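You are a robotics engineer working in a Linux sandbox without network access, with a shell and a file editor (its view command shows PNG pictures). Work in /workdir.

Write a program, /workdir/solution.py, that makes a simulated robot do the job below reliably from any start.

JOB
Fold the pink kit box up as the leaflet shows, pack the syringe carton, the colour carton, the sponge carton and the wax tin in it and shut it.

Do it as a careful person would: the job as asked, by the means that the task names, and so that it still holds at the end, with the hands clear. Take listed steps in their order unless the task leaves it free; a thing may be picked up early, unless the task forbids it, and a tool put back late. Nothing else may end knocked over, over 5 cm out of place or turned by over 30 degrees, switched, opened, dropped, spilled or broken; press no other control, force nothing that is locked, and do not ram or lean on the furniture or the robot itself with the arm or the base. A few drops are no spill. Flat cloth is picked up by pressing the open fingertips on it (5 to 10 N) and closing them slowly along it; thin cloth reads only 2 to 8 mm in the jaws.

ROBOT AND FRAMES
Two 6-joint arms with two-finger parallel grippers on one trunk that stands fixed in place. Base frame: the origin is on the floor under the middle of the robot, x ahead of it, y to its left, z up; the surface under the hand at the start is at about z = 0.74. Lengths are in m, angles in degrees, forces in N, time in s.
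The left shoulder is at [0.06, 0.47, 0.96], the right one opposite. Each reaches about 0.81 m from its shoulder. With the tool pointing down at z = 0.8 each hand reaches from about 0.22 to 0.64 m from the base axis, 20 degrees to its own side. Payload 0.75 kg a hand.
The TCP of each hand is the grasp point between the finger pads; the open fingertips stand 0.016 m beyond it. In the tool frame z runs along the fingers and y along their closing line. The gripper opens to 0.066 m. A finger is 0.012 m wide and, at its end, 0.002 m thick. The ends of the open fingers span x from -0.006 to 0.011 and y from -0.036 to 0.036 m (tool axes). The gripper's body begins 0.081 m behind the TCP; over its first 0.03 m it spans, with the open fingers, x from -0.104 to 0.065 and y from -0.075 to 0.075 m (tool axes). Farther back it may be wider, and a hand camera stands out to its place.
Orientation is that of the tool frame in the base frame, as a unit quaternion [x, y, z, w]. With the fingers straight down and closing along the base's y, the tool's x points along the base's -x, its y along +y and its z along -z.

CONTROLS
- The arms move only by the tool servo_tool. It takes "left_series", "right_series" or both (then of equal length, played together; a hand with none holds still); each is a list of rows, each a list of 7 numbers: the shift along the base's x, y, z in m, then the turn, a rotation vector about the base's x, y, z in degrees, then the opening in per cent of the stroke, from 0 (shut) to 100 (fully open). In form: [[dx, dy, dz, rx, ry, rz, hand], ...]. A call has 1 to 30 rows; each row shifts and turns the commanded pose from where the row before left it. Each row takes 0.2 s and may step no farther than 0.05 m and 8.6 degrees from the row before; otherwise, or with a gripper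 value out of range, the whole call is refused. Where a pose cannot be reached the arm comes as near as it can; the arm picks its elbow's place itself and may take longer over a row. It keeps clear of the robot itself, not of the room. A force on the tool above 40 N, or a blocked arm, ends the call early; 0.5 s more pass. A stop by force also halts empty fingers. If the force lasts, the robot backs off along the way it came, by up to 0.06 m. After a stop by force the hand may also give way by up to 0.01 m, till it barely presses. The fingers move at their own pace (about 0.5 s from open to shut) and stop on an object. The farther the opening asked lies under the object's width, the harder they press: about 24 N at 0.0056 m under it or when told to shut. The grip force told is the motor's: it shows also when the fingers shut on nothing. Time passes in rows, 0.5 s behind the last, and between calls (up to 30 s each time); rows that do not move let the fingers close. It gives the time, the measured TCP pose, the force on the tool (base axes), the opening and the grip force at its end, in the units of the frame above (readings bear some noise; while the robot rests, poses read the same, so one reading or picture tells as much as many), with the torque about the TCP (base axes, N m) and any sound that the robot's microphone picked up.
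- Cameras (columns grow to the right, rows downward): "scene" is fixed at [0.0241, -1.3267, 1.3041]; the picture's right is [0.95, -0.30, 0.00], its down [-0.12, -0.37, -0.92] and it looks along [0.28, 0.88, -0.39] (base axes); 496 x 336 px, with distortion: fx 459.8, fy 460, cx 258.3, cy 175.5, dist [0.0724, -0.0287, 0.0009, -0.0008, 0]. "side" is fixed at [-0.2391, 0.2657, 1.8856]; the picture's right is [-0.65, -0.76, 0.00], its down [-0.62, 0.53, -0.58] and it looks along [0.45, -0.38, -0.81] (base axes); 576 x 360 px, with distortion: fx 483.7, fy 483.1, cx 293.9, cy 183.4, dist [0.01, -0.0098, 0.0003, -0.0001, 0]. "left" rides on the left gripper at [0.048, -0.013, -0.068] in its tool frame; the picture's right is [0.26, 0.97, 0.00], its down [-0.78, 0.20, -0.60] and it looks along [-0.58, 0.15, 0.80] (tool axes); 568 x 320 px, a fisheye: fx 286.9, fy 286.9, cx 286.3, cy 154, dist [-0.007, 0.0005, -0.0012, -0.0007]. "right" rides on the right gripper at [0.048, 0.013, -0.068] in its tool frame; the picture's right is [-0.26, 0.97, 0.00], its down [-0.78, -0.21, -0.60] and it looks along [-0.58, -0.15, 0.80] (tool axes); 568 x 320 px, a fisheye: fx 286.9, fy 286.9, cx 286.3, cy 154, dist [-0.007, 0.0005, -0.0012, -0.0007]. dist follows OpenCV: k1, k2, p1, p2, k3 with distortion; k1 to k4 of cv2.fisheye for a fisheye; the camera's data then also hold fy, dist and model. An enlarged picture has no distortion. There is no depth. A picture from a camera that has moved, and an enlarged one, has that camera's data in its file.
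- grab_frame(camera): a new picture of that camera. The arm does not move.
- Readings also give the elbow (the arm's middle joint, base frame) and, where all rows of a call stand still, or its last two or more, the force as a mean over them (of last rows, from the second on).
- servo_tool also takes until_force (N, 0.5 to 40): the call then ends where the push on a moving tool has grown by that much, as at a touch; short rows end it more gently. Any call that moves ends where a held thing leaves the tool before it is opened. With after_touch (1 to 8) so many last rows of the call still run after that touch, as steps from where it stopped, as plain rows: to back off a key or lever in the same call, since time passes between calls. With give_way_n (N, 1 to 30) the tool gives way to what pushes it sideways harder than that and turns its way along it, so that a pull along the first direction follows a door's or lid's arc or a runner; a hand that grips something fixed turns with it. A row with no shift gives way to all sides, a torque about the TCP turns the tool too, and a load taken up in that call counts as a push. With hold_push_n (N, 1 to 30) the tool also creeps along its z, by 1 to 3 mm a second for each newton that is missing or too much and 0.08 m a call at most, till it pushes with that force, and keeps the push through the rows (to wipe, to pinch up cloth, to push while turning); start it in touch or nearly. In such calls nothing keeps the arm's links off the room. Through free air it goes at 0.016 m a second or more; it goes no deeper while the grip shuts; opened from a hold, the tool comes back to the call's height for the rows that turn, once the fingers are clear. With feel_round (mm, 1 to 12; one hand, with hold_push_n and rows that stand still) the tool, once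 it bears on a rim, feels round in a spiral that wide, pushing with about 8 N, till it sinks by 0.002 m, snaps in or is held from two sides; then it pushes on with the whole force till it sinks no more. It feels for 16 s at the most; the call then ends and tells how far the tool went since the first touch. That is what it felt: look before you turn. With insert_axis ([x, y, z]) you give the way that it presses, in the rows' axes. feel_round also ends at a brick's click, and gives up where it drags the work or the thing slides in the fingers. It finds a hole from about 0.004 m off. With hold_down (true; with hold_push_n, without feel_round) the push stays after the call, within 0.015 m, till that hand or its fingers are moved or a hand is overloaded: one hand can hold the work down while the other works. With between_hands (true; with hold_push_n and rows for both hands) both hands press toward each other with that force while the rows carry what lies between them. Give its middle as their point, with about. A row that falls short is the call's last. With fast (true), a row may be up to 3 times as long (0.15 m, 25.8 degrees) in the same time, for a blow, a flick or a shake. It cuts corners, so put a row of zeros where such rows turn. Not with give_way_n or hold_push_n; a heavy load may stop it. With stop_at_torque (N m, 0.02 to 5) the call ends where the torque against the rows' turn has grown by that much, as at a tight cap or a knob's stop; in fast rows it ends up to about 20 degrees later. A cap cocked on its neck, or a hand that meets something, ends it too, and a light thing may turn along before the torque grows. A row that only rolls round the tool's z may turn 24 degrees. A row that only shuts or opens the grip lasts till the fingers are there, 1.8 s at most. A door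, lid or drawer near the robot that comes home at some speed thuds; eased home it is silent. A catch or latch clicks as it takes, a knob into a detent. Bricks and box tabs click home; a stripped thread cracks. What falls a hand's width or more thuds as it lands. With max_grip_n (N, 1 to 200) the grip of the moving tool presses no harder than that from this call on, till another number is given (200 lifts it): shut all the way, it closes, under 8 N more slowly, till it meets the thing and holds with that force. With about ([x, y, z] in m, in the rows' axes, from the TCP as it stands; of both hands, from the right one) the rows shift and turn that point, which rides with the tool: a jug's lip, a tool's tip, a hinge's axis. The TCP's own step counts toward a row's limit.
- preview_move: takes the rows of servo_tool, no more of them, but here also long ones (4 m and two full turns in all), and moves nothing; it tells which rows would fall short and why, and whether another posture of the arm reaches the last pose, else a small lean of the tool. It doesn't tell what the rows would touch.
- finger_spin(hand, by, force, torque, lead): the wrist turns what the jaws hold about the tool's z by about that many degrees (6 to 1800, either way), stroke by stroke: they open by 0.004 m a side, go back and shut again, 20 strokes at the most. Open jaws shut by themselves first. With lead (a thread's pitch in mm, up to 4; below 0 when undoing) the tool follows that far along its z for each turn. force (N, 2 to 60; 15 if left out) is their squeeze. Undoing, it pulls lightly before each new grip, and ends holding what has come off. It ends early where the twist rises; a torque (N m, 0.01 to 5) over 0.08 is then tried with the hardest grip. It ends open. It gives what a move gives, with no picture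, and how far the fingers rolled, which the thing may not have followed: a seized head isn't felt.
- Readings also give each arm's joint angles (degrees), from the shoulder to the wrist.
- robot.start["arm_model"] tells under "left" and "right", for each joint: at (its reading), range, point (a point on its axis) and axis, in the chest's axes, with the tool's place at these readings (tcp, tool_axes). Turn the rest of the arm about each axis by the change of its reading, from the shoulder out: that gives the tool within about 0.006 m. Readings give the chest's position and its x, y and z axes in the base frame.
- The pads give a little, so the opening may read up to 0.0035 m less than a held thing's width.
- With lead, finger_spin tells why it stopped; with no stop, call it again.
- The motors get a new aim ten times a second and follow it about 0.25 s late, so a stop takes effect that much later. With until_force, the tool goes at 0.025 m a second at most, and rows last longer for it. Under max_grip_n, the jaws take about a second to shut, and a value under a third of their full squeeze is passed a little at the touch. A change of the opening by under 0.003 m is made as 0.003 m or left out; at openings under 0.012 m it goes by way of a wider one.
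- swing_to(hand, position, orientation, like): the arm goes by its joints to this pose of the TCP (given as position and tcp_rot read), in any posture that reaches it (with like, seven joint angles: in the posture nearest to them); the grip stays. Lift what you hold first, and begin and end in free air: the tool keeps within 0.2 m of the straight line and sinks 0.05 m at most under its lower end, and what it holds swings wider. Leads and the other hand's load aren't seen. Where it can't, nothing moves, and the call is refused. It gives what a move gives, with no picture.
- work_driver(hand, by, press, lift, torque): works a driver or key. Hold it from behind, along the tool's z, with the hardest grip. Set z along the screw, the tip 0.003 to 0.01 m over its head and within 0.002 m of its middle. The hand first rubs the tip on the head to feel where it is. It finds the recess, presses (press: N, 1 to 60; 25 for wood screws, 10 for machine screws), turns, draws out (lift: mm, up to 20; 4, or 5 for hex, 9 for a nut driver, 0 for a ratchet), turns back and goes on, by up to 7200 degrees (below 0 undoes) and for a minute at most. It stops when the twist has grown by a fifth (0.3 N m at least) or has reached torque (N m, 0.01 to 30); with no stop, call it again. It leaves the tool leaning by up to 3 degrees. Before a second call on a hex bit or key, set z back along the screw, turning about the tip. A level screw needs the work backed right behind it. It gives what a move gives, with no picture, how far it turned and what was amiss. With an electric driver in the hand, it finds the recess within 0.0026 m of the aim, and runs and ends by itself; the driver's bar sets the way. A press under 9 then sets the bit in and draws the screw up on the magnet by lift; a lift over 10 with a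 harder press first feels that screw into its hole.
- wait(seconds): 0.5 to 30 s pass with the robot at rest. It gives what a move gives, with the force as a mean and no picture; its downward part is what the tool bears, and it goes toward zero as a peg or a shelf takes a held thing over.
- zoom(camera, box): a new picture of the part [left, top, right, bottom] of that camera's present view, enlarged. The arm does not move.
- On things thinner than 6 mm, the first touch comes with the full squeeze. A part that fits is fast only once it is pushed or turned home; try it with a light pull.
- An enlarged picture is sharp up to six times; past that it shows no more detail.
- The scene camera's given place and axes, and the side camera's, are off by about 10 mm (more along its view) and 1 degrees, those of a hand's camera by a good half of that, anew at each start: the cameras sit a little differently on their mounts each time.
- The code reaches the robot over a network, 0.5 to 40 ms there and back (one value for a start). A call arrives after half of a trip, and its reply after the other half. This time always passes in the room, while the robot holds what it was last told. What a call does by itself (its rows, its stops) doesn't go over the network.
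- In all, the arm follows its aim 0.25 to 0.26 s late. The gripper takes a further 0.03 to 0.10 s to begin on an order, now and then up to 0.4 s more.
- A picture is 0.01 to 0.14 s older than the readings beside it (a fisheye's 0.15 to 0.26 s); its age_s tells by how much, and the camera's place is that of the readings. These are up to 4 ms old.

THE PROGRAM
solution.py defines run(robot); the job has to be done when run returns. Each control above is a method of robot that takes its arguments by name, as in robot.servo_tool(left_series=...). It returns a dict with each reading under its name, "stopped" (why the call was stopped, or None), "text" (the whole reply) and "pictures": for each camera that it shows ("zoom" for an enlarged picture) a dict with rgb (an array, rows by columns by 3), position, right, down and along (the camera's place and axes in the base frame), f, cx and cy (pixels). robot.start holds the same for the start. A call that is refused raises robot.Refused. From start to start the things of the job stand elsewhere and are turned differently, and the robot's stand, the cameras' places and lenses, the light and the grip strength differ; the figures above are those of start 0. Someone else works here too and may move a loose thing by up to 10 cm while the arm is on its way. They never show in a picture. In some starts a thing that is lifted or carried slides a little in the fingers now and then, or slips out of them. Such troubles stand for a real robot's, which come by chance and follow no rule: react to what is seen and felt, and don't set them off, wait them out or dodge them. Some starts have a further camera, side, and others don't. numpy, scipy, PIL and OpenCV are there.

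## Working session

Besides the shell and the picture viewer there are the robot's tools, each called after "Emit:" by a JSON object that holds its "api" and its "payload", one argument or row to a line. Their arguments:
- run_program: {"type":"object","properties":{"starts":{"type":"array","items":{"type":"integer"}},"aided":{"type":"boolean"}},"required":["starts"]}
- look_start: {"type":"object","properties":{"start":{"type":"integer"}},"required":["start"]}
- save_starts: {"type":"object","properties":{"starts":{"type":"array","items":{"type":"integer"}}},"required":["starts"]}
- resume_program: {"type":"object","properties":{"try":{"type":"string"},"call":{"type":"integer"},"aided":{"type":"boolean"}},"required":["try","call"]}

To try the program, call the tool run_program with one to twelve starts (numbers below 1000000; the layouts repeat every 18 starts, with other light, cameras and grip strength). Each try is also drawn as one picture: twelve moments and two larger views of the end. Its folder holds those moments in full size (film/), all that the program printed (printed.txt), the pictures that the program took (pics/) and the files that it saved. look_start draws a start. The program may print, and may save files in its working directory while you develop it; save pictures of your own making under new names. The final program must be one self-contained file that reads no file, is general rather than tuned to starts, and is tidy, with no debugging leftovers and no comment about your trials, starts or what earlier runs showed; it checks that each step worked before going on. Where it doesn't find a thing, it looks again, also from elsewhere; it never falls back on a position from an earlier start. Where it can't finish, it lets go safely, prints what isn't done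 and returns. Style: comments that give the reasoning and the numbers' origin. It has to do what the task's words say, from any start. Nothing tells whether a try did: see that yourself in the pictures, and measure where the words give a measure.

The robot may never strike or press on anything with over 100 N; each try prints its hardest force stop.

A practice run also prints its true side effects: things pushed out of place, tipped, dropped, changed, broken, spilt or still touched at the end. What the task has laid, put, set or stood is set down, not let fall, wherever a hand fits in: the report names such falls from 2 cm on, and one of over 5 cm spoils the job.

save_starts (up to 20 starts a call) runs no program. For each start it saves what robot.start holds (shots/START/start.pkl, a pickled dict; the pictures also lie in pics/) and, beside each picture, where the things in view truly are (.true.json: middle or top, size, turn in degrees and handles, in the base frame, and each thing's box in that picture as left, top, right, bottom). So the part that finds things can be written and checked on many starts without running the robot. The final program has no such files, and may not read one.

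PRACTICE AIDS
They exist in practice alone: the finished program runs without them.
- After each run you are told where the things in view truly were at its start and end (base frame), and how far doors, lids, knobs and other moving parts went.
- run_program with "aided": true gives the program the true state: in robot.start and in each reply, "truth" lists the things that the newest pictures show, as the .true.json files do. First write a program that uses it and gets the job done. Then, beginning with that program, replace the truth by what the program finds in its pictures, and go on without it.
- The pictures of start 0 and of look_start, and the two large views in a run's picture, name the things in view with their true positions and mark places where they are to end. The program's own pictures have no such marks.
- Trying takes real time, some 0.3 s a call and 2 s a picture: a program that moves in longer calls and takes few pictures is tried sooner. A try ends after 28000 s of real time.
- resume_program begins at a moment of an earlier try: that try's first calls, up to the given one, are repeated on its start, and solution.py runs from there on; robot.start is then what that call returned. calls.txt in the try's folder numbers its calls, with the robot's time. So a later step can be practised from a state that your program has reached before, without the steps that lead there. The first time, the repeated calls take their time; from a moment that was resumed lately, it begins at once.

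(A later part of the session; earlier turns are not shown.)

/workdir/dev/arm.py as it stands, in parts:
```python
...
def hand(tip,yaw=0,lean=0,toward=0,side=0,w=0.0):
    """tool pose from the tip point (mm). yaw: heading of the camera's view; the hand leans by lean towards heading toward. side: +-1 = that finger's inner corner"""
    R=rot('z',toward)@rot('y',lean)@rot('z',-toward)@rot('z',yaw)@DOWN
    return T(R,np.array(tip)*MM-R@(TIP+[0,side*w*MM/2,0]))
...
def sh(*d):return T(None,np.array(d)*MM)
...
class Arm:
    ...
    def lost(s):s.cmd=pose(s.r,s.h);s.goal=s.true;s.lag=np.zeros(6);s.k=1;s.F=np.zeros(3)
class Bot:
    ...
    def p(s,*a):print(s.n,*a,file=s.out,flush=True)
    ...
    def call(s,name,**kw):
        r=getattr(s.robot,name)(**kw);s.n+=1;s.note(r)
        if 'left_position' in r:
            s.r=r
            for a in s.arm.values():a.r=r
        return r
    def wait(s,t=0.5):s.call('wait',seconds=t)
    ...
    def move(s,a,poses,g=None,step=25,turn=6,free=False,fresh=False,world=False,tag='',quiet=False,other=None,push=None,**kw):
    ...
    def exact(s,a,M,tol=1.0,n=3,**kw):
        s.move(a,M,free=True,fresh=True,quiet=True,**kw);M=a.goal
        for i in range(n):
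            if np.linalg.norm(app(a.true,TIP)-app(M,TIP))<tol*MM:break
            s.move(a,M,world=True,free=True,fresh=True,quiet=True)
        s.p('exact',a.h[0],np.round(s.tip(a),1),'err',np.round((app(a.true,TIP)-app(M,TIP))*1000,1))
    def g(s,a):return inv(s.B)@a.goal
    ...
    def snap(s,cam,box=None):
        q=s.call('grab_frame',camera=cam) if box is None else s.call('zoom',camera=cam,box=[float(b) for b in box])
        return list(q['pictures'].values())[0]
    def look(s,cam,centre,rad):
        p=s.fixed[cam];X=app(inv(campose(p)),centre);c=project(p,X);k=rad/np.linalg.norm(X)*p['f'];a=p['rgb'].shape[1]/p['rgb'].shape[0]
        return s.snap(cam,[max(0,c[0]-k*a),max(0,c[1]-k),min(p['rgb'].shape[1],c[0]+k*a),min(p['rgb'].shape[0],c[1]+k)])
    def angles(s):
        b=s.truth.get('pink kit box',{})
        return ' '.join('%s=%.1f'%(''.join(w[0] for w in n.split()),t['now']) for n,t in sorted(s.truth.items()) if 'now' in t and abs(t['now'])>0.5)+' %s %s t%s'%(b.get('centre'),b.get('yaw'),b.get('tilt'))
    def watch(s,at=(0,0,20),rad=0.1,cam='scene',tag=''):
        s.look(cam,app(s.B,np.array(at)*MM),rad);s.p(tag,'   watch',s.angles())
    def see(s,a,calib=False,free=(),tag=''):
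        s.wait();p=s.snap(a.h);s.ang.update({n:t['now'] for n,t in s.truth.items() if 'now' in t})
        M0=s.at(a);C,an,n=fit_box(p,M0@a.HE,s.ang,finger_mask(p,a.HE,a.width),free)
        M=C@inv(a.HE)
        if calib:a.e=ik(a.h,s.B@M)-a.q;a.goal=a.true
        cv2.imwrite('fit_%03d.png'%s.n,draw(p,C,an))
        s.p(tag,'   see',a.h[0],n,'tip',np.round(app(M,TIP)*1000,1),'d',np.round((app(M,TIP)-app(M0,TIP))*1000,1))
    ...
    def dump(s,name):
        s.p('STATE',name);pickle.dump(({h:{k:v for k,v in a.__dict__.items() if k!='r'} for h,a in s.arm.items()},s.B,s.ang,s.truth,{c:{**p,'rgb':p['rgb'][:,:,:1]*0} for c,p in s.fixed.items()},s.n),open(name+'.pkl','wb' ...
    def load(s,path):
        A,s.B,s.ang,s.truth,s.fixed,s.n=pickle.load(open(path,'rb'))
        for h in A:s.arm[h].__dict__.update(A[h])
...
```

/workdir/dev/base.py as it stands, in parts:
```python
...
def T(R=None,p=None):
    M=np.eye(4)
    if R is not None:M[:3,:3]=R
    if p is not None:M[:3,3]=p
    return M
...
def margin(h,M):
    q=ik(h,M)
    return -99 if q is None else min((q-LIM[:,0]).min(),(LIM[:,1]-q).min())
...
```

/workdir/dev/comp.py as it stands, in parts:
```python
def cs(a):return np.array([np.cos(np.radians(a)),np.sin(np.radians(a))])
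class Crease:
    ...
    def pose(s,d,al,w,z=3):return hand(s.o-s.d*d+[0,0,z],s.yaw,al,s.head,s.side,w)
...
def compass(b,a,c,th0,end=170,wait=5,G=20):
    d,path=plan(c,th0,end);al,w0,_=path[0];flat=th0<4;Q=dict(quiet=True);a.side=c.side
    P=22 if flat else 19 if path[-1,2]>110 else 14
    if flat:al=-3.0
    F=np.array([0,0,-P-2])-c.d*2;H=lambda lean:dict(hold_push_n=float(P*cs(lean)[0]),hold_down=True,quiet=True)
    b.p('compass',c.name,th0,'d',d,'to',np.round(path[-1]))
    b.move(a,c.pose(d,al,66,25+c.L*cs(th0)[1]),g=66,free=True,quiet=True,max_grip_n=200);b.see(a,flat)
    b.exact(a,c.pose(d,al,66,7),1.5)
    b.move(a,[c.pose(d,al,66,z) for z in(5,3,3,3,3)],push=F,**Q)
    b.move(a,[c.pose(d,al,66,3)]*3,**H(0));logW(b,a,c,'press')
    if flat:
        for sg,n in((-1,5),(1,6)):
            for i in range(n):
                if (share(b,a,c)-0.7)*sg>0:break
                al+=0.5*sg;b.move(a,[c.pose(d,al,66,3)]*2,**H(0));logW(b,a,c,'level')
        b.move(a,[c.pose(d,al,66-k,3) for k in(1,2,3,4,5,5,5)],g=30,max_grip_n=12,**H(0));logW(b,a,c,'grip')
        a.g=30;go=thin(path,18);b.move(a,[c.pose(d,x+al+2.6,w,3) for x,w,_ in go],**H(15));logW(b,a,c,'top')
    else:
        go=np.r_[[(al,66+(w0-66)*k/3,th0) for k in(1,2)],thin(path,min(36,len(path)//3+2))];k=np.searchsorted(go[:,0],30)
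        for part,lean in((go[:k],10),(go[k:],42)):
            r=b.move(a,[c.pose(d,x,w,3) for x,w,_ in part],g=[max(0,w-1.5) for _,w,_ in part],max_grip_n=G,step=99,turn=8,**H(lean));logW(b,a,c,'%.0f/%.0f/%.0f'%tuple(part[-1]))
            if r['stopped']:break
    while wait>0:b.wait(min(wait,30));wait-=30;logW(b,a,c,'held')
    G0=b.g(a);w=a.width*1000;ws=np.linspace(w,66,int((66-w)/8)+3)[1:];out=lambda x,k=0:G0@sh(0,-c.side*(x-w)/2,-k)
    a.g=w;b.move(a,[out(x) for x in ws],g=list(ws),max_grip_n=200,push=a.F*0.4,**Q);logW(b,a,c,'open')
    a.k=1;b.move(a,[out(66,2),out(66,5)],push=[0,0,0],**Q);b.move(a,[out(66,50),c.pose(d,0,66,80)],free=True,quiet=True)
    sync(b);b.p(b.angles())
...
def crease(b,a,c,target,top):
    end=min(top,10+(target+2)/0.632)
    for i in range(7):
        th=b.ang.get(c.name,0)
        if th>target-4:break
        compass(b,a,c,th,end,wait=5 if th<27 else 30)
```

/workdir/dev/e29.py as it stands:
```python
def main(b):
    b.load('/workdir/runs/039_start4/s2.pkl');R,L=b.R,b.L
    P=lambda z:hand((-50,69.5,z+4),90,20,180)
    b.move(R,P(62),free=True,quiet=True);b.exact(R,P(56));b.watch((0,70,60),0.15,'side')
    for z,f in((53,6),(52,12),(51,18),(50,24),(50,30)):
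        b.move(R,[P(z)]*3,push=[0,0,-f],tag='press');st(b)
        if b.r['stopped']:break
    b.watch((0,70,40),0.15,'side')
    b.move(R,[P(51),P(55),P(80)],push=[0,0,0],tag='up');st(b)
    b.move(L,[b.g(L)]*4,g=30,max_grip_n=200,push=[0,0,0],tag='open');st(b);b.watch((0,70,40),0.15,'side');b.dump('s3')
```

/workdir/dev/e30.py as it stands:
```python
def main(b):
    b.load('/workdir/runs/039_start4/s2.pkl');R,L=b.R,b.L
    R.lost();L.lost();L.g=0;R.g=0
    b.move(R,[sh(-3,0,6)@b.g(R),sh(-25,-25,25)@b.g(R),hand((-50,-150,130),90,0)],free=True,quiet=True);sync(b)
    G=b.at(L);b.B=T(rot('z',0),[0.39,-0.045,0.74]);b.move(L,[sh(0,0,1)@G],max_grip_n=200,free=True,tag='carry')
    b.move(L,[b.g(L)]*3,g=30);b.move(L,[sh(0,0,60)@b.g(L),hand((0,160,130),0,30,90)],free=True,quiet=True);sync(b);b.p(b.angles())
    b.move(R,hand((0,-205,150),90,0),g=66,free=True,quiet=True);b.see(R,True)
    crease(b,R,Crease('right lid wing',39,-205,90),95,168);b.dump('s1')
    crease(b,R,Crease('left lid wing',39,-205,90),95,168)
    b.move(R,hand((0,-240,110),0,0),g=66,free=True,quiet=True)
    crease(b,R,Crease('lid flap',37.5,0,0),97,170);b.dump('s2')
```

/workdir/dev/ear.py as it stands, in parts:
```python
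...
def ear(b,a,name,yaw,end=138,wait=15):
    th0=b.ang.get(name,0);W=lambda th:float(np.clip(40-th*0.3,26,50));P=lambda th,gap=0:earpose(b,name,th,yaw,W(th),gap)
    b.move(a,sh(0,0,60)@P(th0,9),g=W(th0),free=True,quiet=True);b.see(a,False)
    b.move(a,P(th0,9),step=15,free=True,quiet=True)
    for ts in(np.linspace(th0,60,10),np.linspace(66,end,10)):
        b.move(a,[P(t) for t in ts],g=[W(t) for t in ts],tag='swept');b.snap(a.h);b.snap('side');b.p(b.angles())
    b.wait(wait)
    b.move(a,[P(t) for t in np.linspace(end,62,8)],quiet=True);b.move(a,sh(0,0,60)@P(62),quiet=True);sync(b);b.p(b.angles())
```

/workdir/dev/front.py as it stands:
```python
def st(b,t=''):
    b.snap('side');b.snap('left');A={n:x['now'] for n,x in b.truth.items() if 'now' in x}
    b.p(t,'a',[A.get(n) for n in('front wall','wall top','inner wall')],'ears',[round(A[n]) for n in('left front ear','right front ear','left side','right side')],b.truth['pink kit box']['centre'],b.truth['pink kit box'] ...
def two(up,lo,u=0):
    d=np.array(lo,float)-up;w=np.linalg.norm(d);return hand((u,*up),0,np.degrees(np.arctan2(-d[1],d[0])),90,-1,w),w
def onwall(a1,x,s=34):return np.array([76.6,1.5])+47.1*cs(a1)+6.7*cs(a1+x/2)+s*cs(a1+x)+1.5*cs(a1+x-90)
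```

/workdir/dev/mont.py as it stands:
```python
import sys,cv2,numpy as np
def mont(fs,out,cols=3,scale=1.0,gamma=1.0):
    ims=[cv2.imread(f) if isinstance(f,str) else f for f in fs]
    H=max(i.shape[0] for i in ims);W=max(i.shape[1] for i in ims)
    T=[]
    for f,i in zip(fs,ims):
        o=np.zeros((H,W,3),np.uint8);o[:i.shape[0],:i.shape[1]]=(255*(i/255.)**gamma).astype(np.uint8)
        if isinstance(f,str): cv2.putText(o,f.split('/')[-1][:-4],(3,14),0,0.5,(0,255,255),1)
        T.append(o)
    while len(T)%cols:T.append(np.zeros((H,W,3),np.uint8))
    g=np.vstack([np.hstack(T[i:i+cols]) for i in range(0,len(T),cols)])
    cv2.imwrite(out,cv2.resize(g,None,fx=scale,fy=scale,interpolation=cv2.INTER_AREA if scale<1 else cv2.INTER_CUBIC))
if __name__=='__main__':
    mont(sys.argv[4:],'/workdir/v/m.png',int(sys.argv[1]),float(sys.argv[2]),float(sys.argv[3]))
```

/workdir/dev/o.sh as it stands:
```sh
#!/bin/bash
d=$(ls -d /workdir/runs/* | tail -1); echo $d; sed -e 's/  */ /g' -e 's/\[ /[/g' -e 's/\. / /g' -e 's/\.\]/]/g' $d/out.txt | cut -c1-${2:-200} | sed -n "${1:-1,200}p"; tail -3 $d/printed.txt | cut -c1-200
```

```bash
cd /workdir/dev; python3 - <<'E'
s=open('e30.py').read()
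s=s.replace("""    R.lost();L.lost();L.g=0;R.g=0
    b.move(R,[sh(-3,0,6)@b.g(R),""","""    P=lambda z:hand((-50,69.5,z+4),90,20,180)
    b.move(R,P(62),free=True,quiet=True);b.exact(R,P(56))
    for z,f in((53,6),(51,18),(50,24),(50,28)):b.move(R,[P(z)]*3,push=[0,0,-f],tag='press')
    b.move(R,[P(51),P(53)],push=[0,0,0],tag='up')
    b.move(R,[sh(-8,0,6)@b.g(R),""")
open('e30.py','w').write(s)
E
./mk.sh base.py vis.py arm.py comp.py ear.py front.py e30.py
```

```text
(no output)
```

Emit:
{"api": "resume_program", "payload": {
  "try": "039_start4",
  "call": 540,
  "aided": true
}}

```text
start 4: the program crashed; ended at 1203 s after 348 calls; force stops 0; side effects: none; picture: runs/042_start4/film.png
truly, at the start (base frame, m): pink kit box middle [0.4, -0.085, 0.741], turned 175.0 degrees; syringe carton middle [0.437, 0.173, 0.749], turned -162.0 degrees; pink kit box inside top [0.4, -0.087, 0.743], turned 175.0 degrees; colour carton middle [0.324, 0.275, 0.749], turned -94.0 degrees; sponge carton middle [0.541, 0.097, 0.749], turned -90.0 degrees; wax tin middle [0.625, 0.196, 0.749], turned 97.0 degrees; pink kit box right side middle [0.285, -0.075, 0.741], turned to 0.0 degrees (shut 90.0, open 0.0); pink kit box right back ear middle [0.277, -0.174, 0.741], turned to 0.0 degrees (shut 90.0, open 0.0); pink kit box back wall middle [0.391, -0.185, 0.741], turned to -0.0 degrees (shut 90.0, open 0.0); pink kit box front wall middle [0.409, 0.014, 0.741], turned to -0.0 degrees (shut 90.0, open 0.0); pink kit box right front ear middle [0.295, 0.027, 0.741], turned to -0.0 degrees (shut 90.0, open 0.0); pink kit box wall top middle [0.412, 0.041, 0.741], turned to -0.0 degrees (shut 90.0, open 0.0); pink kit box left side middle [0.515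, -0.096, 0.741], turned to 0.0 degrees (shut 90.0, open 0.0); pink kit box inner wall middle [0.414, 0.068, 0.741], turned to 0.0 degrees (shut 90.0, open 0.0); pink kit box right lid wing middle [0.278, -0.274, 0.741], turned to 0.0 degrees (shut 90.0, open 0.0); pink kit box lid middle [0.383, -0.28, 0.741], turned to 0.0 degrees (shut 90.0, open 0.0)
truly, at the end (base frame, m): pink kit box middle [0.541, -0.254, 0.742], turned 76.0 degrees; syringe carton middle [0.437, 0.173, 0.749], turned -162.0 degrees; pink kit box inside top [0.54, -0.253, 0.743], turned 76.0 degrees; colour carton middle [0.324, 0.275, 0.749], turned -94.0 degrees; sponge carton middle [0.541, 0.097, 0.749], turned -90.0 degrees; wax tin middle [0.625, 0.196, 0.749], turned 97.0 degrees; pink kit box left lid wing middle [0.324, -0.306, 0.749], turned to 24.2 degrees (shut 90.0, open 0.0); pink kit box left back ear middle [0.45, -0.299, 0.765], turned to 80.8 degrees (shut 90.0, open 0.0); pink kit box lid middle [0.352, -0.207, 0.741], turned to 0.0 degrees (shut 90.0, open 0.0); pink kit box left side middle [0.519, -0.343, 0.765], turned to 88.9 degrees (shut 90.0, open 0.0); pink kit box back wall middle [0.444, -0.23, 0.742], turned to -0.0 degrees (shut 90.0, open 0.0); pink kit box lid flap middle [0.264, -0.185, 0.742], turned to 0.8 degrees (shut 90.0, open 0.0); pink kit box right back ear middle [0.481, -0.171, 0.765], turned to 79.1 degrees (shut 90.0, open 0.0); pink kit box right lid wing middle [0.371, -0.118, 0.759], turned to 76.5 degrees (shut 90.0, open 0.0); pink kit box wall top middle [0.613, -0.271, 0.789], turned to 84.5 degrees (shut 90.0, open 0.0); pink kit box inner wall middle [0.609, -0.27, 0.766], turned to 94.6 degrees (shut 90.0, open 0.0)
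truly, parts that move: pink kit box right side turns from 90 (shut) to 0 (open) degrees: 0 at the start, 0 to 89 on the way, 89 at the end; pink kit box right back ear turns from 90 (shut) to 0 (open) degrees: 0 at the start, 0 to 79.7 on the way, 79.1 at the end; pink kit box back wall turns from 90 (shut) to 0 (open) degrees: -0 at the start, -2 to 0.9 on the way, -0 at the end; pink kit box front wall turns from 90 (shut) to 0 (open) degrees: -0 at the start, -0 to 90.5 on the way, 89.4 at the end; pink kit box right front ear turns from 90 (shut) to 0 (open) degrees: -0 at the start, -0 to 90 on the way, 89.6 at the end; pink kit box wall top turns from 90 (shut) to 0 (open) degrees: -0 at the start, -0 to 86.3 on the way, 84.5 at the end; pink kit box left side turns from 90 (shut) to 0 (open) degrees: 0 at the start, 0 to 89 on the way, 88.9 at the end; pink kit box inner wall turns from 90 (shut) to 0 (open) degrees: 0 at the start, 0 to 119 on the way, 94.6 at the end
Traceback (most recent call last):
  File "solution.py", line 329, in run
    np.set_printoptions(suppress=True);main(Bot(robot))
                                       ~~~~^^^^^^^^^^^^
  File "solution.py", line 457, in main
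    crease(b,R,Crease('lid flap',37.5,0,0),97,170);b.dump('s2')
    ~~~~~~^^^^^^^^^^^^^^^^^^^^^^^^^^^^^^^^^^^^^^^^
  File "solution.py", line 414, in crease
    compass(b,a,c,th,end,wait=5 if th<27 else 30)
    ~~~~~~~^^^^^^^^^^^^^^^^^^^^^^^^^^^^^^^^^^^^^^
  File "solution.py", line 381, in compass
    b.move(a,[c.pose(d,al,66,3)]*3,**H(0));logW(b,a,c,'press')
    ~~~~~~^^^^^^^^^^^^^^^^^^^^^^^^^^^^^^^^
  File "solution.py", line 287, in move
    if any('out of reach' in x for x in extra):s.p(tag,extra);raise RuntimeError('reach')
                                                              ^^^^^^^^^^^^^^^^^^^^^^^^^^^
RuntimeError: reach
```

```bash
cd /workdir/dev; ./o.sh 1,140 250 | grep -v -e ' exact ' -e ' open ' -e ' level ' -e ' grip ' | sed -E 's/ (fw|iw|lbe|lfe|ls|rbe|rfe|rs|wt)=[-0-9.]*//g' | cut -c1-150
```

```text
/workdir/runs/042_start4
551 press r tip [-52.3 70.3 57.9] err [-2.3 0.8 0.9] F [-1 -0 11] w 0.0 G 22.2 
552 press r tip [-52.3 69.9 57.2] err [-2.3 0.4 2.2] F [0 -1 22] w 0.0 G 22.5 
553 press r tip [-52.8 69.9 55.5] err [-2.8 0.4 1.5] F [-1 -1 31] w 0.0 G 22.2 heard:click, click
554 press r tip [-52.9 69.7 55.1] err [-2.9 0.2 1.1] F [0 1 30] w 0.0 G 22.8 
555 up r tip [-52.2 68.8 57.4] err [-2.2 -0.7 0.4] F [-0 -0 -2] w 0.0 G 22.5 
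561 carry l tip [41.6 73 20.5] err [-1 -0.2 -1 ] F [-5 3 5] w 8.5 G 29.9 
562 l tip [43.2 76.7 13.7] err [0.7 3.4 -7.8] F [-1 0 0] w 30.3 G 0.1 
566 [0.388, -0.044, 0.742] 179.0 t0
570 see r 174 tip [-1.3 -197.6 146.9] d [1.2 5.8 -0.7]
570 compass right lid wing 0.0 d 22.0 to [27 56 45]
574 see r 67 tip [-101.4 -210.8 28.4] d [-1.9 -4.1 2 ]
579 press th 0.0 [388 -44 742] needle [-20.8 4.2] pen [44.7 1.1] F [-0 -1 20] sh -0.01 w 65.5 G 0.2 
585 top th 44.6 [387 -44 742] needle [-20.6 4.6] pen [28.5 28.9] F [6 3 28] sh 0.84 w 54.8 G 10.2 
587 held th 44.8 [387 -44 742] needle [-20.6 4.6] pen [28.4 29.2] F [7 4 28] sh 0.84 w 54.8 G 9.5 
594 rlw=22.1 [0.389, -0.044, 0.742] 179.0 t0
594 compass right lid wing 22.1 d 26.0 to [45 10 159]
598 see r 75 tip [-95.3 -204.1 33.8] d [-0.4 2 -1.4]
609 press th 22.1 [389 -44 742] needle [-26.8 3.5] pen [39.1 2.3] F [1 -4 15] sh 1.07 w 65.9 G 0.1 
611 28/50/73 th 76.9 [388 -44 742] needle [-26.3 4.5] pen [15.9 26.8] F [4 2 25] sh 0.85 w 47.7 G 0.0 
613 45/10/159 th 159.6 [388 -44 742] needle [-24 5.1] pen [-18.5 10.6] F [8 1 25] sh -0.19 w 7.8 G 28.5 
615 held th 159.6 [388 -44 742] needle [-24 5] pen [-18.5 10.6] F [8 1 24] sh -0.44 w 7.8 G 28.8 
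622 rlw=94.4 [0.393, -0.042, 0.742] 179.0 t0
622 STATE s1
622 compass left lid wing 0.0 d 22.0 to [27 56 45]
626 see r 57 tip [92.1 -205.7 10.3] d [-1 1.9 -3.6]
633 press th 0.0 [393 -42 742] needle [-23.2 0.1] pen [41.8 -3 ] F [3 4 22] sh 0.47 w 65.1 G 0.1 
639 top th 18.9 [394 -42 742] needle [-26.2 -0.1] pen [12.4 18.6] F [-4 -3 24] sh 0.88 w 42.9 G 0.1 
641 held th 18.9 [395 -42 742] needle [-23.3 -0.2] pen [2.8 12.1] F [-7 -3 22] sh 0.73 w 28.9 G 0.0 
648 llw=18.9 rlw=94.4 [0.401, -0.04, 0.742] 180.0 t0
648 compass left lid wing 18.9 d 25.0 to [45 10 158]
652 see r 48 tip [97 -198.8 19.6] d [2.4 7.1 -16.2]
659 press th 0.3 [401 -39 742] needle [-24.2 0.8] pen [41.3 -0.3] F [-2 -1 22] sh -0.01 w 65.5 G 0.1 
661 30/50/71 th 9.4 [398 -40 742] needle [-27.1 -0.8] pen [13.5 22.2] F [-5 -4 24] sh 0.85 w 46.6 G 0.0 
663 45/10/158 th 9.4 [398 -40 742] needle [-28.7 -3.5] pen [-22.1 2.9] F [4 -4 23] sh 0.30 w 9.2 G 0.0 
665 held th 9.4 [398 -40 742] needle [-28.7 -3.5] pen [-22.1 2.9] F [2 -3 24] sh 0.19 w 9.2 G 0.0 
672 bw=-1.6 llw=9.4 l=-3.4 rlw=94.4 [0.42, -0.037, 0.86] 176.0 t60
672 compass left lid wing 9.4 d 22.5 to [45 47 80]
676 see r 56 tip [105.1 -196.2 17.8] d [8.6 8.4 -13.1]
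681 press th 15.5 [414 -34 742] needle [-23.8 0 ] pen [42.1 -1.5] F [4 2 16] sh 1.04 w 65.9 G 0.0 
683 30/54/57 th 55.4 [413 -34 742] needle [-27.5 -0.3] pen [18.5 25 ] F [-3 -2 18] sh 1.04 w 52.5 G 3.1 
685 45/47/80 th 69.1 [412 -33 742] needle [-27.9 -2.7] pen [4.4 27.8] F [3 -2 15] sh 0.74 w 44.4 G 0.2 
687 held th 69.4 [412 -33 742] needle [-27.9 -2.8] pen [4.2 27.9] F [3 -2 16] sh 0.70 w 44.4 G 0.0 
694 llw=38.2 rlw=94.3 [0.41, -0.031, 0.742] 177.0 t0
694 compass left lid wing 38.2 d 32.0 to [45 11 163]
698 see r 33 tip [95.8 -180.7 17.1] d [8.5 19.7 -31.1]
705 press th 0.5 [411 -29 742] needle [-32 1] pen [33.5 -0.4] F [-2 1 20] sh -0.01 w 65.5 G 0.0 
707 27/44/92 th 12.7 [407 -30 742] needle [-33.6 -0.2] pen [1.8 17.5] F [-3 -3 26] sh 0.87 w 39.6 G 0.1 
709 45/11/163 th 12.7 [407 -31 742] needle [-36.1 -3.4] pen [-32 0.4] F [2 -3 21] sh 0.28 w 5.6 G 0.2 
711 held th 12.7 [407 -30 742] needle [-36.1 -3.4] pen [-32.3 0.2] F [4 -3 22] sh -0.04 w 5.2 G 0.0 
718 bw=-1.6 llw=12.7 l=-3.4 rlw=94.2 [0.427, -0.03, 0.848] 165.0 t63
718 compass left lid wing 12.7 d 23.5 to [45 45 86]
722 see r 45 tip [83.7 -212.2 34.9] d [-13.1 -8.1 1.4]
731 press th 21.2 [458 -22 742] needle [-24.3 0.5] pen [40.8 -0.9] F [4 2 16] sh 0.97 w 65.1 G 0.0 
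733 28/53/60 th 64.2 [458 -22 742] needle [-28.1 -0.5] pen [18.1 24 ] F [-2 -3 18] sh 0.97 w 52.2 G 1.8 
734 r tip [77.6 -213.5 11.7] err [-2 -8.5 -7.3] F [2 -1 3] w 42.5 G 1.7 stopped in row 8 (right hand): the held thing left the tool; the comma
735 45/45/86 th 70.1 [456 -21 742] needle [-25.9 -1.7] pen [7.1 25 ] F [2 -1 3] sh 0.71 w 42.5 G 1.7 stopped in row 8 (ri
737 held th 35.9 [454 -20 742] needle [-26.1 -1.4] pen [9.1 26.7] F [0 -1 1] sh 0.47 w 45.1 G 0.1 
744 llw=35.9 lf=0.6 rlw=94.1 [0.453, -0.019, 0.742] 163.0 t0
744 compass left lid wing 35.9 d 31.0 to [45 10 163]
748 see r 31 tip [90 -197.5 18.9] d [-0.3 6.3 -30.5]
755 press th 3.3 [453 -19 742] needle [-28.7 1 ] pen [37.2 0.1] F [2 0 21] sh 0.66 w 65.9 G 0.7 
757 29/42/94 th 17.1 [454 -19 742] needle [-32.7 -1.6] pen [3.4 18.1] F [-3 -6 30] sh 0.77 w 41.1 G 0.1 
759 45/10/163 th 17.1 [454 -19 742] needle [-31.2 -3.6] pen [-26.7 0.8] F [3 -1 20] sh 0.02 w 6.3 G 0.1 
761 held th 17.1 [454 -19 742] needle [-31.4 -3.8] pen [-27.4 0.1] F [3 -2 22] sh 0.39 w 5.6 G 0.1 
768 bw=-1.5 llw=19.5 l=-3.3 lf=0.7 rlw=76.4 [0.469, -0.023, 0.845] 162.0 t61
768 compass left lid wing 19.5 d 25.0 to [45 10 158]
772 see r 31 tip [93.2 -197.3 12.3] d [-4.1 6.6 -25.1]
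779 press th 1.6 [474 -24 742] needle [-23.5 0.8] pen [42.4 -0.1] F [2 2 19] sh 0.85 w 65.9 G 0.1 
781 30/50/72 th 14.9 [474 -24 742] needle [-26.8 -1.6] pen [13.5 21 ] F [-4 -4 26] sh 0.81 w 46.2 G 0.1 
783 45/10/158 th 14.9 [475 -25 742] needle [-25.6 -4 ] pen [-21.6 -0.1] F [4 -1 19] sh 0.19 w 5.6 G 0.1 
785 held th 14.9 [475 -25 742] needle [-25.6 -4 ] pen [-21.7 -0.1] F [3 -1 21] sh 0.31 w 5.6 G 0.2 
792 bw=-1.5 llw=15.0 l=-3.3 lf=0.6 rlw=76.4 [0.496, -0.032, 0.85] 158.0 t61
794 compass lid flap 0.6 d 23.5 to [27 56 48]
798 see r 34 tip [66.7 -291.3 -18.4] d [67.8 -12.9 -44.6]
809 press th 0.9 [563 -245 742] needle [-46 -12.5] pen [18.8 -21.8] F [0 -0 1] sh 0.48 w 65.5 G 0.1 
825 top th 0.9 [563 -245 742] needle [-33.6 -85.2] pen [-6.7 -70.8] F [2 -1 1] sh 0.82 w 30.7 G 0.1 
827 held th 0.9 [563 -245 742] needle [-34.5 -99 ] pen [-7.6 -84.7] F [1 -1 1] sh 0.39 w 30.7 G 0.1 
834 llw=24.2 lf=0.9 rlw=76.5 [0.563, -0.245, 0.742] 74.0 t0
834 compass lid flap 0.9 d 23.5 to [27 56 48]
838 see r 0 tip [5.2 -278.7 22.6] d [-0 0 0]
849 press th 0.9 [563 -245 742] needle [-4.5 -19.4] pen [61.4 -19.9] F [2 0 1] sh 0.51 w 65.9 G 0.1 
865 top th 0.9 [563 -245 742] needle [-20.1 -84.6] pen [6.2 -70 ] F [2 0 1] sh 0.78 w 30.3 G 0.1 
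867 held th 0.8 [564 -244 742] needle [-20 -97.6] pen [6.6 -82.7] F [4 -0 6] sh 0.36 w 30.7 G 0.4 
874 llw=24.2 lf=0.8 rlw=76.5 [0.541, -0.254, 0.742] 76.0 t0
874 compass lid flap 0.8 d 23.5 to [27 56 48]
878 see r 0 tip [-2 -279.7 21.4] d [-0 0 0]
888 ["right hand out of reach, approached as far as the arm can:row 2 (row 2: the arm can't take that pose from this posture; short by 0.007 m and 1.0
    if any('out of reach' in x for x in extra):s.p(tag,extra);raise RuntimeError('reach')
                                                              ^^^^^^^^^^^^^^^^^^^^^^^^^^^
RuntimeError: reach
```

```bash
cd /workdir/dev; ls ../runs/042_start4/pics | grep png | sed -n '40,75p' | tr '\n' ' '; grep -n -E '^(6[5-7][0-9])' ../runs/042_start4/calls.txt | cut -c1-60 | tr '\n' ';'
```

```text
732_right.png 737_right.png 739_right.png 741_right.png 743_right.png 745_right.png 749_side.png 750_scene.png 754_right.png 761_right.png 763_right.png 765_right.png 767_right.png 770_right.png 774_side.png 775_scene.png 779_right.png 788_right.png 790_right.png 792_right.png 794_right.png 796_right.png 800_side.png 801_scene.png 805_right.png 812_right.png 814_right.png 816_right.png 818_right.png 820_right.png 825_side.png 826_scene.png 830_right.png 837_right.png 839_right.png 841_right.png 650:650 874.1 s wait;651:651 875.1 s wait;652:652 875.2 s grab_frame;653:653 876.2 s servo_tool;654:654 877.3 s wait;655:655 878.0 s servo_tool;656:656 879.1 s wait;657:657 880.6 s servo_tool;658:658 881.7 s servo_tool;659:659 881.8 s grab_frame;660:660 886.0 s servo_tool;661:661 886.1 s grab_frame;662:662 891.5 s servo_tool;663:663 891.6 s grab_frame;664:664 897.1 s wait;665:665 897.1 s grab_frame;666:666 899.6 s servo_tool;667:667 899.6 s grab_frame;668:668 900.6 s servo_tool;669:669 903.1 s servo_tool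;670:670 904.1 s wait;671:671 904.2 s grab_frame;672:672 904.2 s grab_frame;673:673 905.4 s servo_tool;674:674 906.4 s wait;675:675 907.5 s wait;676:676 907.5 s grab_frame;677:677 908.3 s servo_tool;678:678 909.4 s wait;679:679 910.9 s servo_tool;
```

```bash
cd /workdir/dev; R=../runs/042_start4; python3 mont.py 3 0.7 0.8 $R/fit_652.png $R/pics/761_right.png $R/pics/763_right.png $R/pics/767_right.png $R/pics/770_right.png $R/pics/775_scene.png
```

```text
(no output)
```

View /workdir/v/m.png

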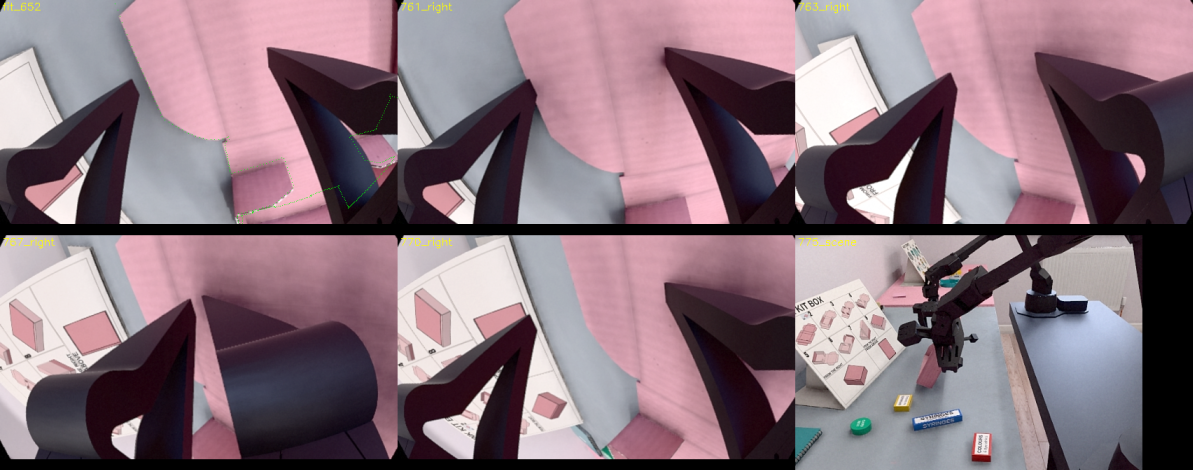

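```bash
cd /workdir/dev; R=../runs/042_start4; python3 - <<'E'
import cv2
R='../runs/042_start4/pics/'
a=cv2.imread(R+'774_side.png');b=cv2.imread(R+'825_side.png');c=cv2.imread(R+'749_side.png');print(a.shape)
cv2.imwrite('../v/m.png',cv2.resize(cv2.hconcat([c,a]),None,fx=1.1,fy=1.1))
E
```

```text
(360, 576, 3)
```

View /workdir/v/m.png

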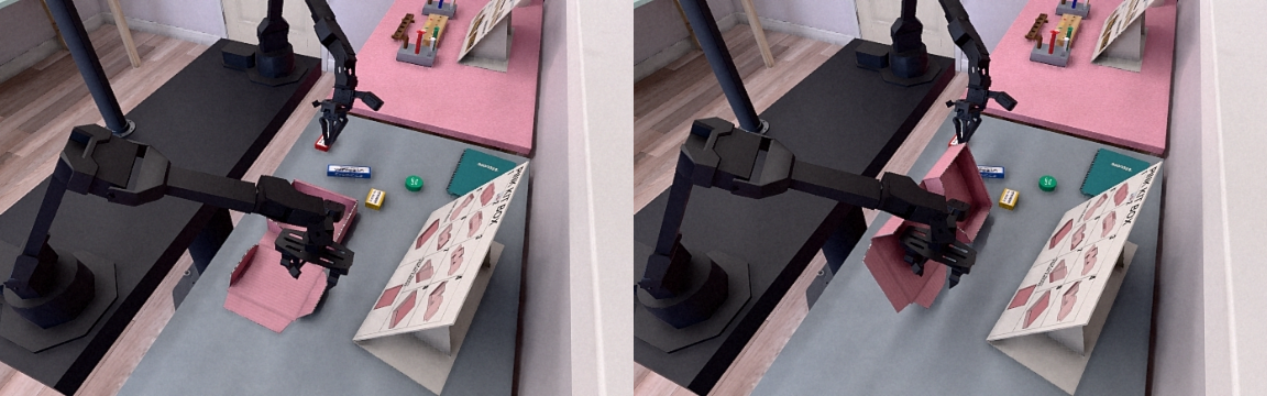

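```bash
cd /workdir/dev
cat > e31.py <<'E'
def main(b):
    c=np.array([0.43,-0.245,0.765])
    def z():
        for cam in('scene','side'):b.look(cam,c,0.07)
    b.load('/workdir/runs/042_start4/s1.pkl');R=b.R
    b.fixed={k:b.snap(k) for k in('scene','side')}
    z();b.call('servo_tool',right_series=[[0,0,0.01,0,0,0,100]]*5);b.wait();c[2]+=0.02;z();b.snap('right');b.p(b.angles())
E
./mk.sh base.py vis.py arm.py comp.py ear.py front.py e31.py
```

```text
(no output)
```

Emit:
{"api": "resume_program", "payload": {
  "try": "042_start4",
  "call": 667,
  "aided": true
}}

```text
start 4: the program ran to its end; ended at 903 s after 9 calls; force stops 0; side effects: kit box lid is still touched; picture: runs/043_start4/film.png
truly, at the start (base frame, m): pink kit box middle [0.4, -0.085, 0.741], turned 175.0 degrees; syringe carton middle [0.437, 0.173, 0.749], turned -162.0 degrees; pink kit box inside top [0.4, -0.087, 0.743], turned 175.0 degrees; colour carton middle [0.324, 0.275, 0.749], turned -94.0 degrees; sponge carton middle [0.541, 0.097, 0.749], turned -90.0 degrees; wax tin middle [0.625, 0.196, 0.749], turned 97.0 degrees; pink kit box right side middle [0.285, -0.075, 0.741], turned to 0.0 degrees (shut 90.0, open 0.0); pink kit box right back ear middle [0.277, -0.174, 0.741], turned to 0.0 degrees (shut 90.0, open 0.0); pink kit box back wall middle [0.391, -0.185, 0.741], turned to -0.0 degrees (shut 90.0, open 0.0); pink kit box front wall middle [0.409, 0.014, 0.741], turned to -0.0 degrees (shut 90.0, open 0.0); pink kit box right front ear middle [0.295, 0.027, 0.741], turned to -0.0 degrees (shut 90.0, open 0.0); pink kit box wall top middle [0.412, 0.041, 0.741], turned to -0.0 degrees (shut 90.0, open 0.0); pink kit box left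 side middle [0.515, -0.096, 0.741], turned to 0.0 degrees (shut 90.0, open 0.0); pink kit box inner wall middle [0.414, 0.068, 0.741], turned to 0.0 degrees (shut 90.0, open 0.0); pink kit box right lid wing middle [0.278, -0.274, 0.741], turned to 0.0 degrees (shut 90.0, open 0.0); pink kit box lid middle [0.383, -0.28, 0.741], turned to 0.0 degrees (shut 90.0, open 0.0)
truly, at the end (base frame, m): pink kit box middle [0.397, -0.035, 0.787], turned -179.0 degrees; syringe carton middle [0.437, 0.173, 0.749], turned -162.0 degrees; pink kit box inside top [0.397, -0.037, 0.788], turned -179.0 degrees; colour carton middle [0.324, 0.275, 0.749], turned -94.0 degrees; sponge carton middle [0.541, 0.097, 0.749], turned -90.0 degrees; wax tin middle [0.625, 0.196, 0.749], turned 97.0 degrees; pink kit box left lid wing middle [0.504, -0.232, 0.786], turned to 9.4 degrees (shut 90.0, open 0.0); pink kit box lid middle [0.4, -0.23, 0.792], turned to -3.3 degrees (shut 90.0, open 0.0); pink kit box wall top middle [0.4, 0.042, 0.829], turned to 84.6 degrees (shut 90.0, open 0.0); pink kit box lid flap middle [0.401, -0.32, 0.791], turned to 0.4 degrees (shut 90.0, open 0.0); pink kit box front wall middle [0.398, 0.043, 0.805], turned to 89.4 degrees (shut 90.0, open 0.0); pink kit box inner wall middle [0.398, 0.036, 0.806], turned to 94.5 degrees (shut 90.0, open 0.0); pink kit box left back ear middle [0.466, -0.11, 0.81], turned to 81.0 degrees (shut 90.0, open 0.0); pink kit box back wall middle [0.399, -0.135, 0.793], turned to -1.5 degrees (shut 90.0, open 0.0); pink kit box left front ear middle [0.461, 0.041, 0.8], turned to 89.6 degrees (shut 90.0, open 0.0); pink kit box right lid wing middle [0.316, -0.234, 0.817], turned to 94.4 degrees (shut 90.0, open 0.0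)
truly, parts that move: pink kit box right side turns from 90 (shut) to 0 (open) degrees: 0 at the start, 0 to 89 on the way, 89 at the end; pink kit box right back ear turns from 90 (shut) to 0 (open) degrees: 0 at the start, 0 to 79.7 on the way, 79.6 at the end; pink kit box back wall turns from 90 (shut) to 0 (open) degrees: -0 at the start, -1.5 to -0 on the way, -1.5 at the end; pink kit box front wall turns from 90 (shut) to 0 (open) degrees: -0 at the start, -0 to 90.5 on the way, 89.4 at the end; pink kit box right front ear turns from 90 (shut) to 0 (open) degrees: -0 at the start, -0 to 90 on the way, 89.6 at the end; pink kit box wall top turns from 90 (shut) to 0 (open) degrees: -0 at the start, -0 to 86.3 on the way, 84.6 at the end; pink kit box left side turns from 90 (shut) to 0 (open) degrees: 0 at the start, 0 to 89 on the way, 89 at the end; pink kit box inner wall turns from 90 (shut) to 0 (open) degrees: 0 at the start, 0 to 119 on the way, 94.5 at the end
```

```bash
cd /workdir/dev; ./o.sh; R=$(ls -d ../runs/* | tail -1); python3 mont.py 3 0.8 0.6 $R/pics/*zoom.png $(ls $R/pics/*right.png | tail -1)
```

```text
/workdir/runs/043_start4
631 bw=-1.5 fw=89.4 iw=94.5 lbe=81.0 lfe=89.6 llw=9.4 ls=89.0 l=-3.3 rbe=79.6 rfe=89.6 rlw=94.4 rs=89.0 wt=84.6 [0.397, -0.035, 0.787] -179.0 t6
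```

View /workdir/v/m.png

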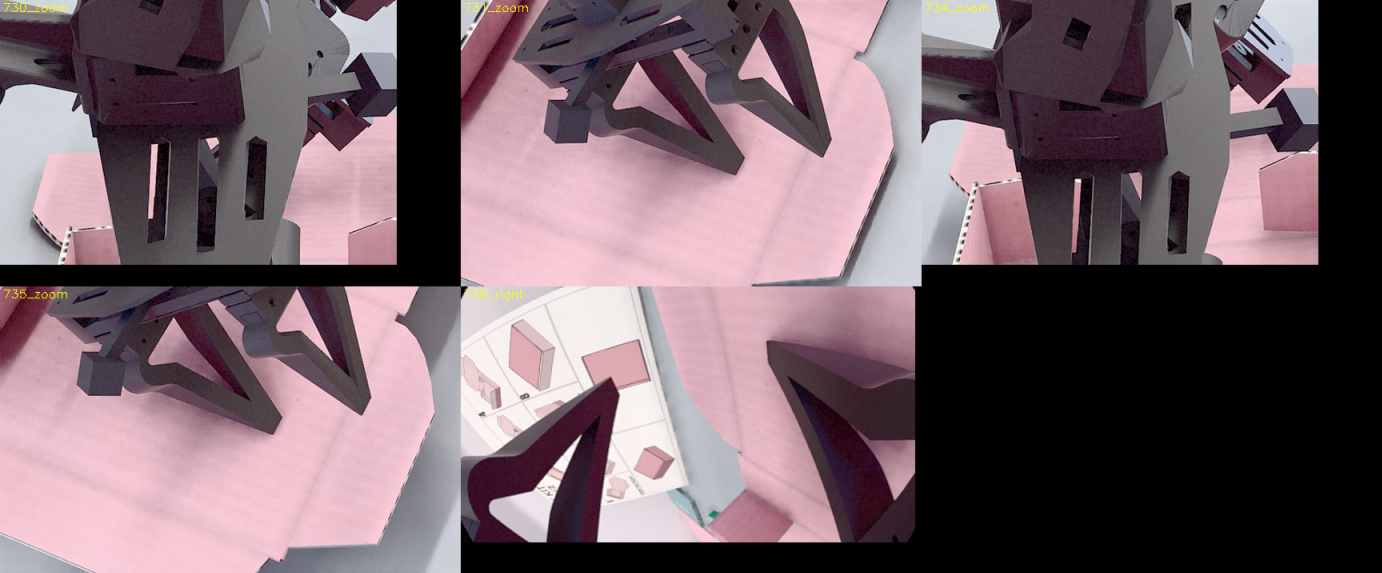

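```bash
cd /workdir/dev
python3 - <<'E'
s=open('comp.py').read()
s=s.replace("P=22 if flat else 19 if path[-1,2]>110 else 14","P=19 if flat else 12")
s=s.replace("b.see(a,flat)","b.see(a,False)")
s=s.replace("    b.exact(a,c.pose(d,al,66,7),1.5)","    if not flat:b.move(a,c.pose(d-4,al,66,9),quiet=True)\n    b.exact(a,c.pose(d,al,66,7),1.5)")
open('comp.py','w').write(s)
E
cat > lid.py <<'E'
def sl(b,t=''):
    b.snap('side');b.snap('scene');A={n:x['now'] for n,x in b.truth.items() if 'now' in x}
    b.p(t,'a',[A.get(n) for n in('back wall','lid','lid flap','left lid wing','right lid wing')],b.truth['pink kit box']['centre'],b.truth['pink kit box'].get('tilt'),'L',np.round(b.L.force))
def lidpt(ab,al,s,off=1.5):
    p=np.array([76.6,1.5])+47*cs(ab)+s*cs(ab+al)+off*cs(ab+al-90);return np.array([-p[0],p[1]])
def flappose(ab,al,af,k):
    p=lidpt(ab,al,143.3,0)+k*cs(ab+al+af)*[-1,1];return hand((0,*p),0,min(45,ab+al+af-90),90)
def lid(b):
    R,L=b.R,b.L;af=b.ang['lid flap'];L.side=R.side=0
    H=lambda z:hand((0,61.5,z),0,45,90)
    b.move(L,H(80),g=0,free=True,quiet=True);b.see(L);b.exact(L,H(53));b.move(L,[H(z) for z in(51,49.5,49.5,49.5)],push=[0,-1,-14],tag='hold')
    b.move(R,flappose(0,0,af,60),g=36,free=True,quiet=True);b.exact(R,flappose(0,0,af,19),2,step=12)
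    b.move(R,[b.g(R)]*7,g=0,max_grip_n=10,tag='grip')
    for t in(20,45,65):b.move(R,[flappose(x*0.88,x*0.12,af,19) for x in(t-10,t)],step=12,tag='lift');sl(b)
    b.wait(5);b.move(R,[flappose(x*0.92,x*0.08,af,19) for x in(55,45,35)],step=12,quiet=True)
    b.move(R,[b.g(R)]*3,g=36,max_grip_n=200,quiet=True);b.move(R,flappose(32,3,af,80),quiet=True);sl(b)
    b.move(R,[hand((0,-300,190),0,0),hand((0,-300,110),0,45,-90)],g=0,quiet=True);b.dump('s2')
    P=lambda ab,al,l,s=105:hand((0,*lidpt(ab,al,s,3)),0,l,-90)
    b.move(R,[hand((0,-290,65),0,60,-90),hand((0,-225,55),0,60,-90)],quiet=True)
    for x in((45,3,60),(70,6,60),(88,12,55),(90,30,50),(90,50,45),(89,68,42),(89,76,42),(89,82,42)):b.move(R,P(*x),step=10,tag='push');sl(b)
    b.watch((0,50,50),0.12,'side');b.dump('s3')
E
cat > e32.py <<'E'
def main(b):
    b.load('/workdir/runs/042_start4/s1.pkl');R,L=b.R,b.L
    R.e=pickle.load(open('/workdir/runs/034_start4/s2.pkl','rb'))[0]['right']['e'];R.goal=R.true
    crease(b,R,Crease('left lid wing',39,-205,90),95,168)
    b.move(R,hand((0,-240,110),0,0),g=66,free=True,quiet=True)
    crease(b,R,Crease('lid flap',37.5,0,0),95,170);b.dump('s1');lid(b)
E
sed -i 's/for i in range(7):/for i in range(4):/' comp.py
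./mk.sh base.py vis.py arm.py comp.py ear.py front.py lid.py e32.py; python3 - <<'E'
exec(open('../solution.py').read())
B=T(None,[0.39,-0.045,0.74])
print([round(margin('right',B@M)) for M in [hand((0,-300,110),0,45,-90),hand((0,-290,65),0,60,-90),hand((0,-225,55),0,60,-90),flappose(57,8,95,19),flappose(32,3,95,80)]+[hand((0,*lidpt(ab,al,105,3)),0,l,-90) for ab,al,l in((45,3,60),(70,6,60),(88,12,55),(90,30,50),(90,50,45),(89,82,42))]],margin('left',B@hand((0,61.5,50),0,45,90)))
E
```

```text
[54, 38, 37, 12, 24, 46, 50, 49, 46, 42, 33] 30.594999426124858
```

Emit:
{"api": "resume_program", "payload": {
  "try": "042_start4",
  "call": 622,
  "aided": true
}}

```text
start 4: the program ran to its end; ended at 1138 s after 216 calls; force stops 0; side effects: kit box lid is still touched; kit box roll is still touched; picture: runs/044_start4/film.png
truly, at the start (base frame, m): pink kit box middle [0.4, -0.085, 0.741], turned 175.0 degrees; syringe carton middle [0.437, 0.173, 0.749], turned -162.0 degrees; pink kit box inside top [0.4, -0.087, 0.743], turned 175.0 degrees; colour carton middle [0.324, 0.275, 0.749], turned -94.0 degrees; sponge carton middle [0.541, 0.097, 0.749], turned -90.0 degrees; wax tin middle [0.625, 0.196, 0.749], turned 97.0 degrees; pink kit box right side middle [0.285, -0.075, 0.741], turned to 0.0 degrees (shut 90.0, open 0.0); pink kit box right back ear middle [0.277, -0.174, 0.741], turned to 0.0 degrees (shut 90.0, open 0.0); pink kit box back wall middle [0.391, -0.185, 0.741], turned to -0.0 degrees (shut 90.0, open 0.0); pink kit box front wall middle [0.409, 0.014, 0.741], turned to -0.0 degrees (shut 90.0, open 0.0); pink kit box right front ear middle [0.295, 0.027, 0.741], turned to -0.0 degrees (shut 90.0, open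 0.0); pink kit box wall top middle [0.412, 0.041, 0.741], turned to -0.0 degrees (shut 90.0, open 0.0); pink kit box left side middle [0.515, -0.096, 0.741], turned to 0.0 degrees (shut 90.0, open 0.0); pink kit box inner wall middle [0.414, 0.068, 0.741], turned to 0.0 degrees (shut 90.0, open 0.0); pink kit box right lid wing middle [0.278, -0.274, 0.741], turned to 0.0 degrees (shut 90.0, open 0.0); pink kit box lid middle [0.383, -0.28, 0.741], turned to 0.0 degrees (shut 90.0, open 0.0)
truly, at the end (base frame, m): pink kit box middle [0.386, -0.032, 0.741], turned 178.0 degrees; syringe carton middle [0.437, 0.173, 0.749], turned -162.0 degrees; pink kit box inside top [0.386, -0.034, 0.743], turned 178.0 degrees; colour carton middle [0.324, 0.275, 0.749], turned -94.0 degrees; sponge carton middle [0.541, 0.097, 0.749], turned -90.0 degrees; wax tin middle [0.625, 0.196, 0.749], turned 97.0 degrees; pink kit box wall top middle [0.389, 0.041, 0.789], turned to 84.6 degrees (shut 90.0, open 0.0); pink kit box inner wall middle [0.389, 0.037, 0.766], turned to 94.5 degrees (shut 90.0, open 0.0); pink kit box front wall middle [0.389, 0.044, 0.765], turned to 89.5 degrees (shut 90.0, open 0.0); pink kit box lid flap middle [0.388, 0.001, 0.789], turned to 92.1 degrees (shut 90.0, open 0.0); pink kit box lid middle [0.385, -0.072, 0.791], turned to 121.0 degrees (shut 90.0, open 0.0); pink kit box right front ear middle [0.326, 0.044, 0.766], turned to 89.6 degrees (shut 90.0, open 0.0); pink kit box left front ear middle [0.452, 0.038, 0.766], turned to 89.6 degrees (shut 90.0, open 0.0); pink kit box left lid wing middle [0.464, -0.068, 0.777], turned to 117.2 degrees (shut 90.0, open 0.0); pink kit box left side middle [0.478, -0.036, 0.765], turned to 88.9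 degrees (shut 90.0, open 0.0); pink kit box right lid wing middle [0.306, -0.062, 0.777], turned to 117.0 degrees (shut 90.0, open 0.0)
truly, parts that move: pink kit box right side turns from 90 (shut) to 0 (open) degrees: 0 at the start, 0 to 89 on the way, 89 at the end; pink kit box right back ear turns from 90 (shut) to 0 (open) degrees: 0 at the start, 0 to 79.7 on the way, 79.7 at the end; pink kit box back wall turns from 90 (shut) to 0 (open) degrees: -0 at the start, -0.1 to -0 on the way, -0 at the end; pink kit box front wall turns from 90 (shut) to 0 (open) degrees: -0 at the start, -0 to 90.6 on the way, 89.5 at the end; pink kit box right front ear turns from 90 (shut) to 0 (open) degrees: -0 at the start, -0 to 90.4 on the way, 89.6 at the end; pink kit box wall top turns from 90 (shut) to 0 (open) degrees: -0 at the start, -0 to 86.3 on the way, 84.6 at the end; pink kit box left side turns from 90 (shut) to 0 (open) degrees: 0 at the start, 0 to 89 on the way, 88.9 at the end; pink kit box inner wall turns from 90 (shut) to 0 (open) degrees: 0 at the start, 0 to 119 on the way, 94.5 at the end
```

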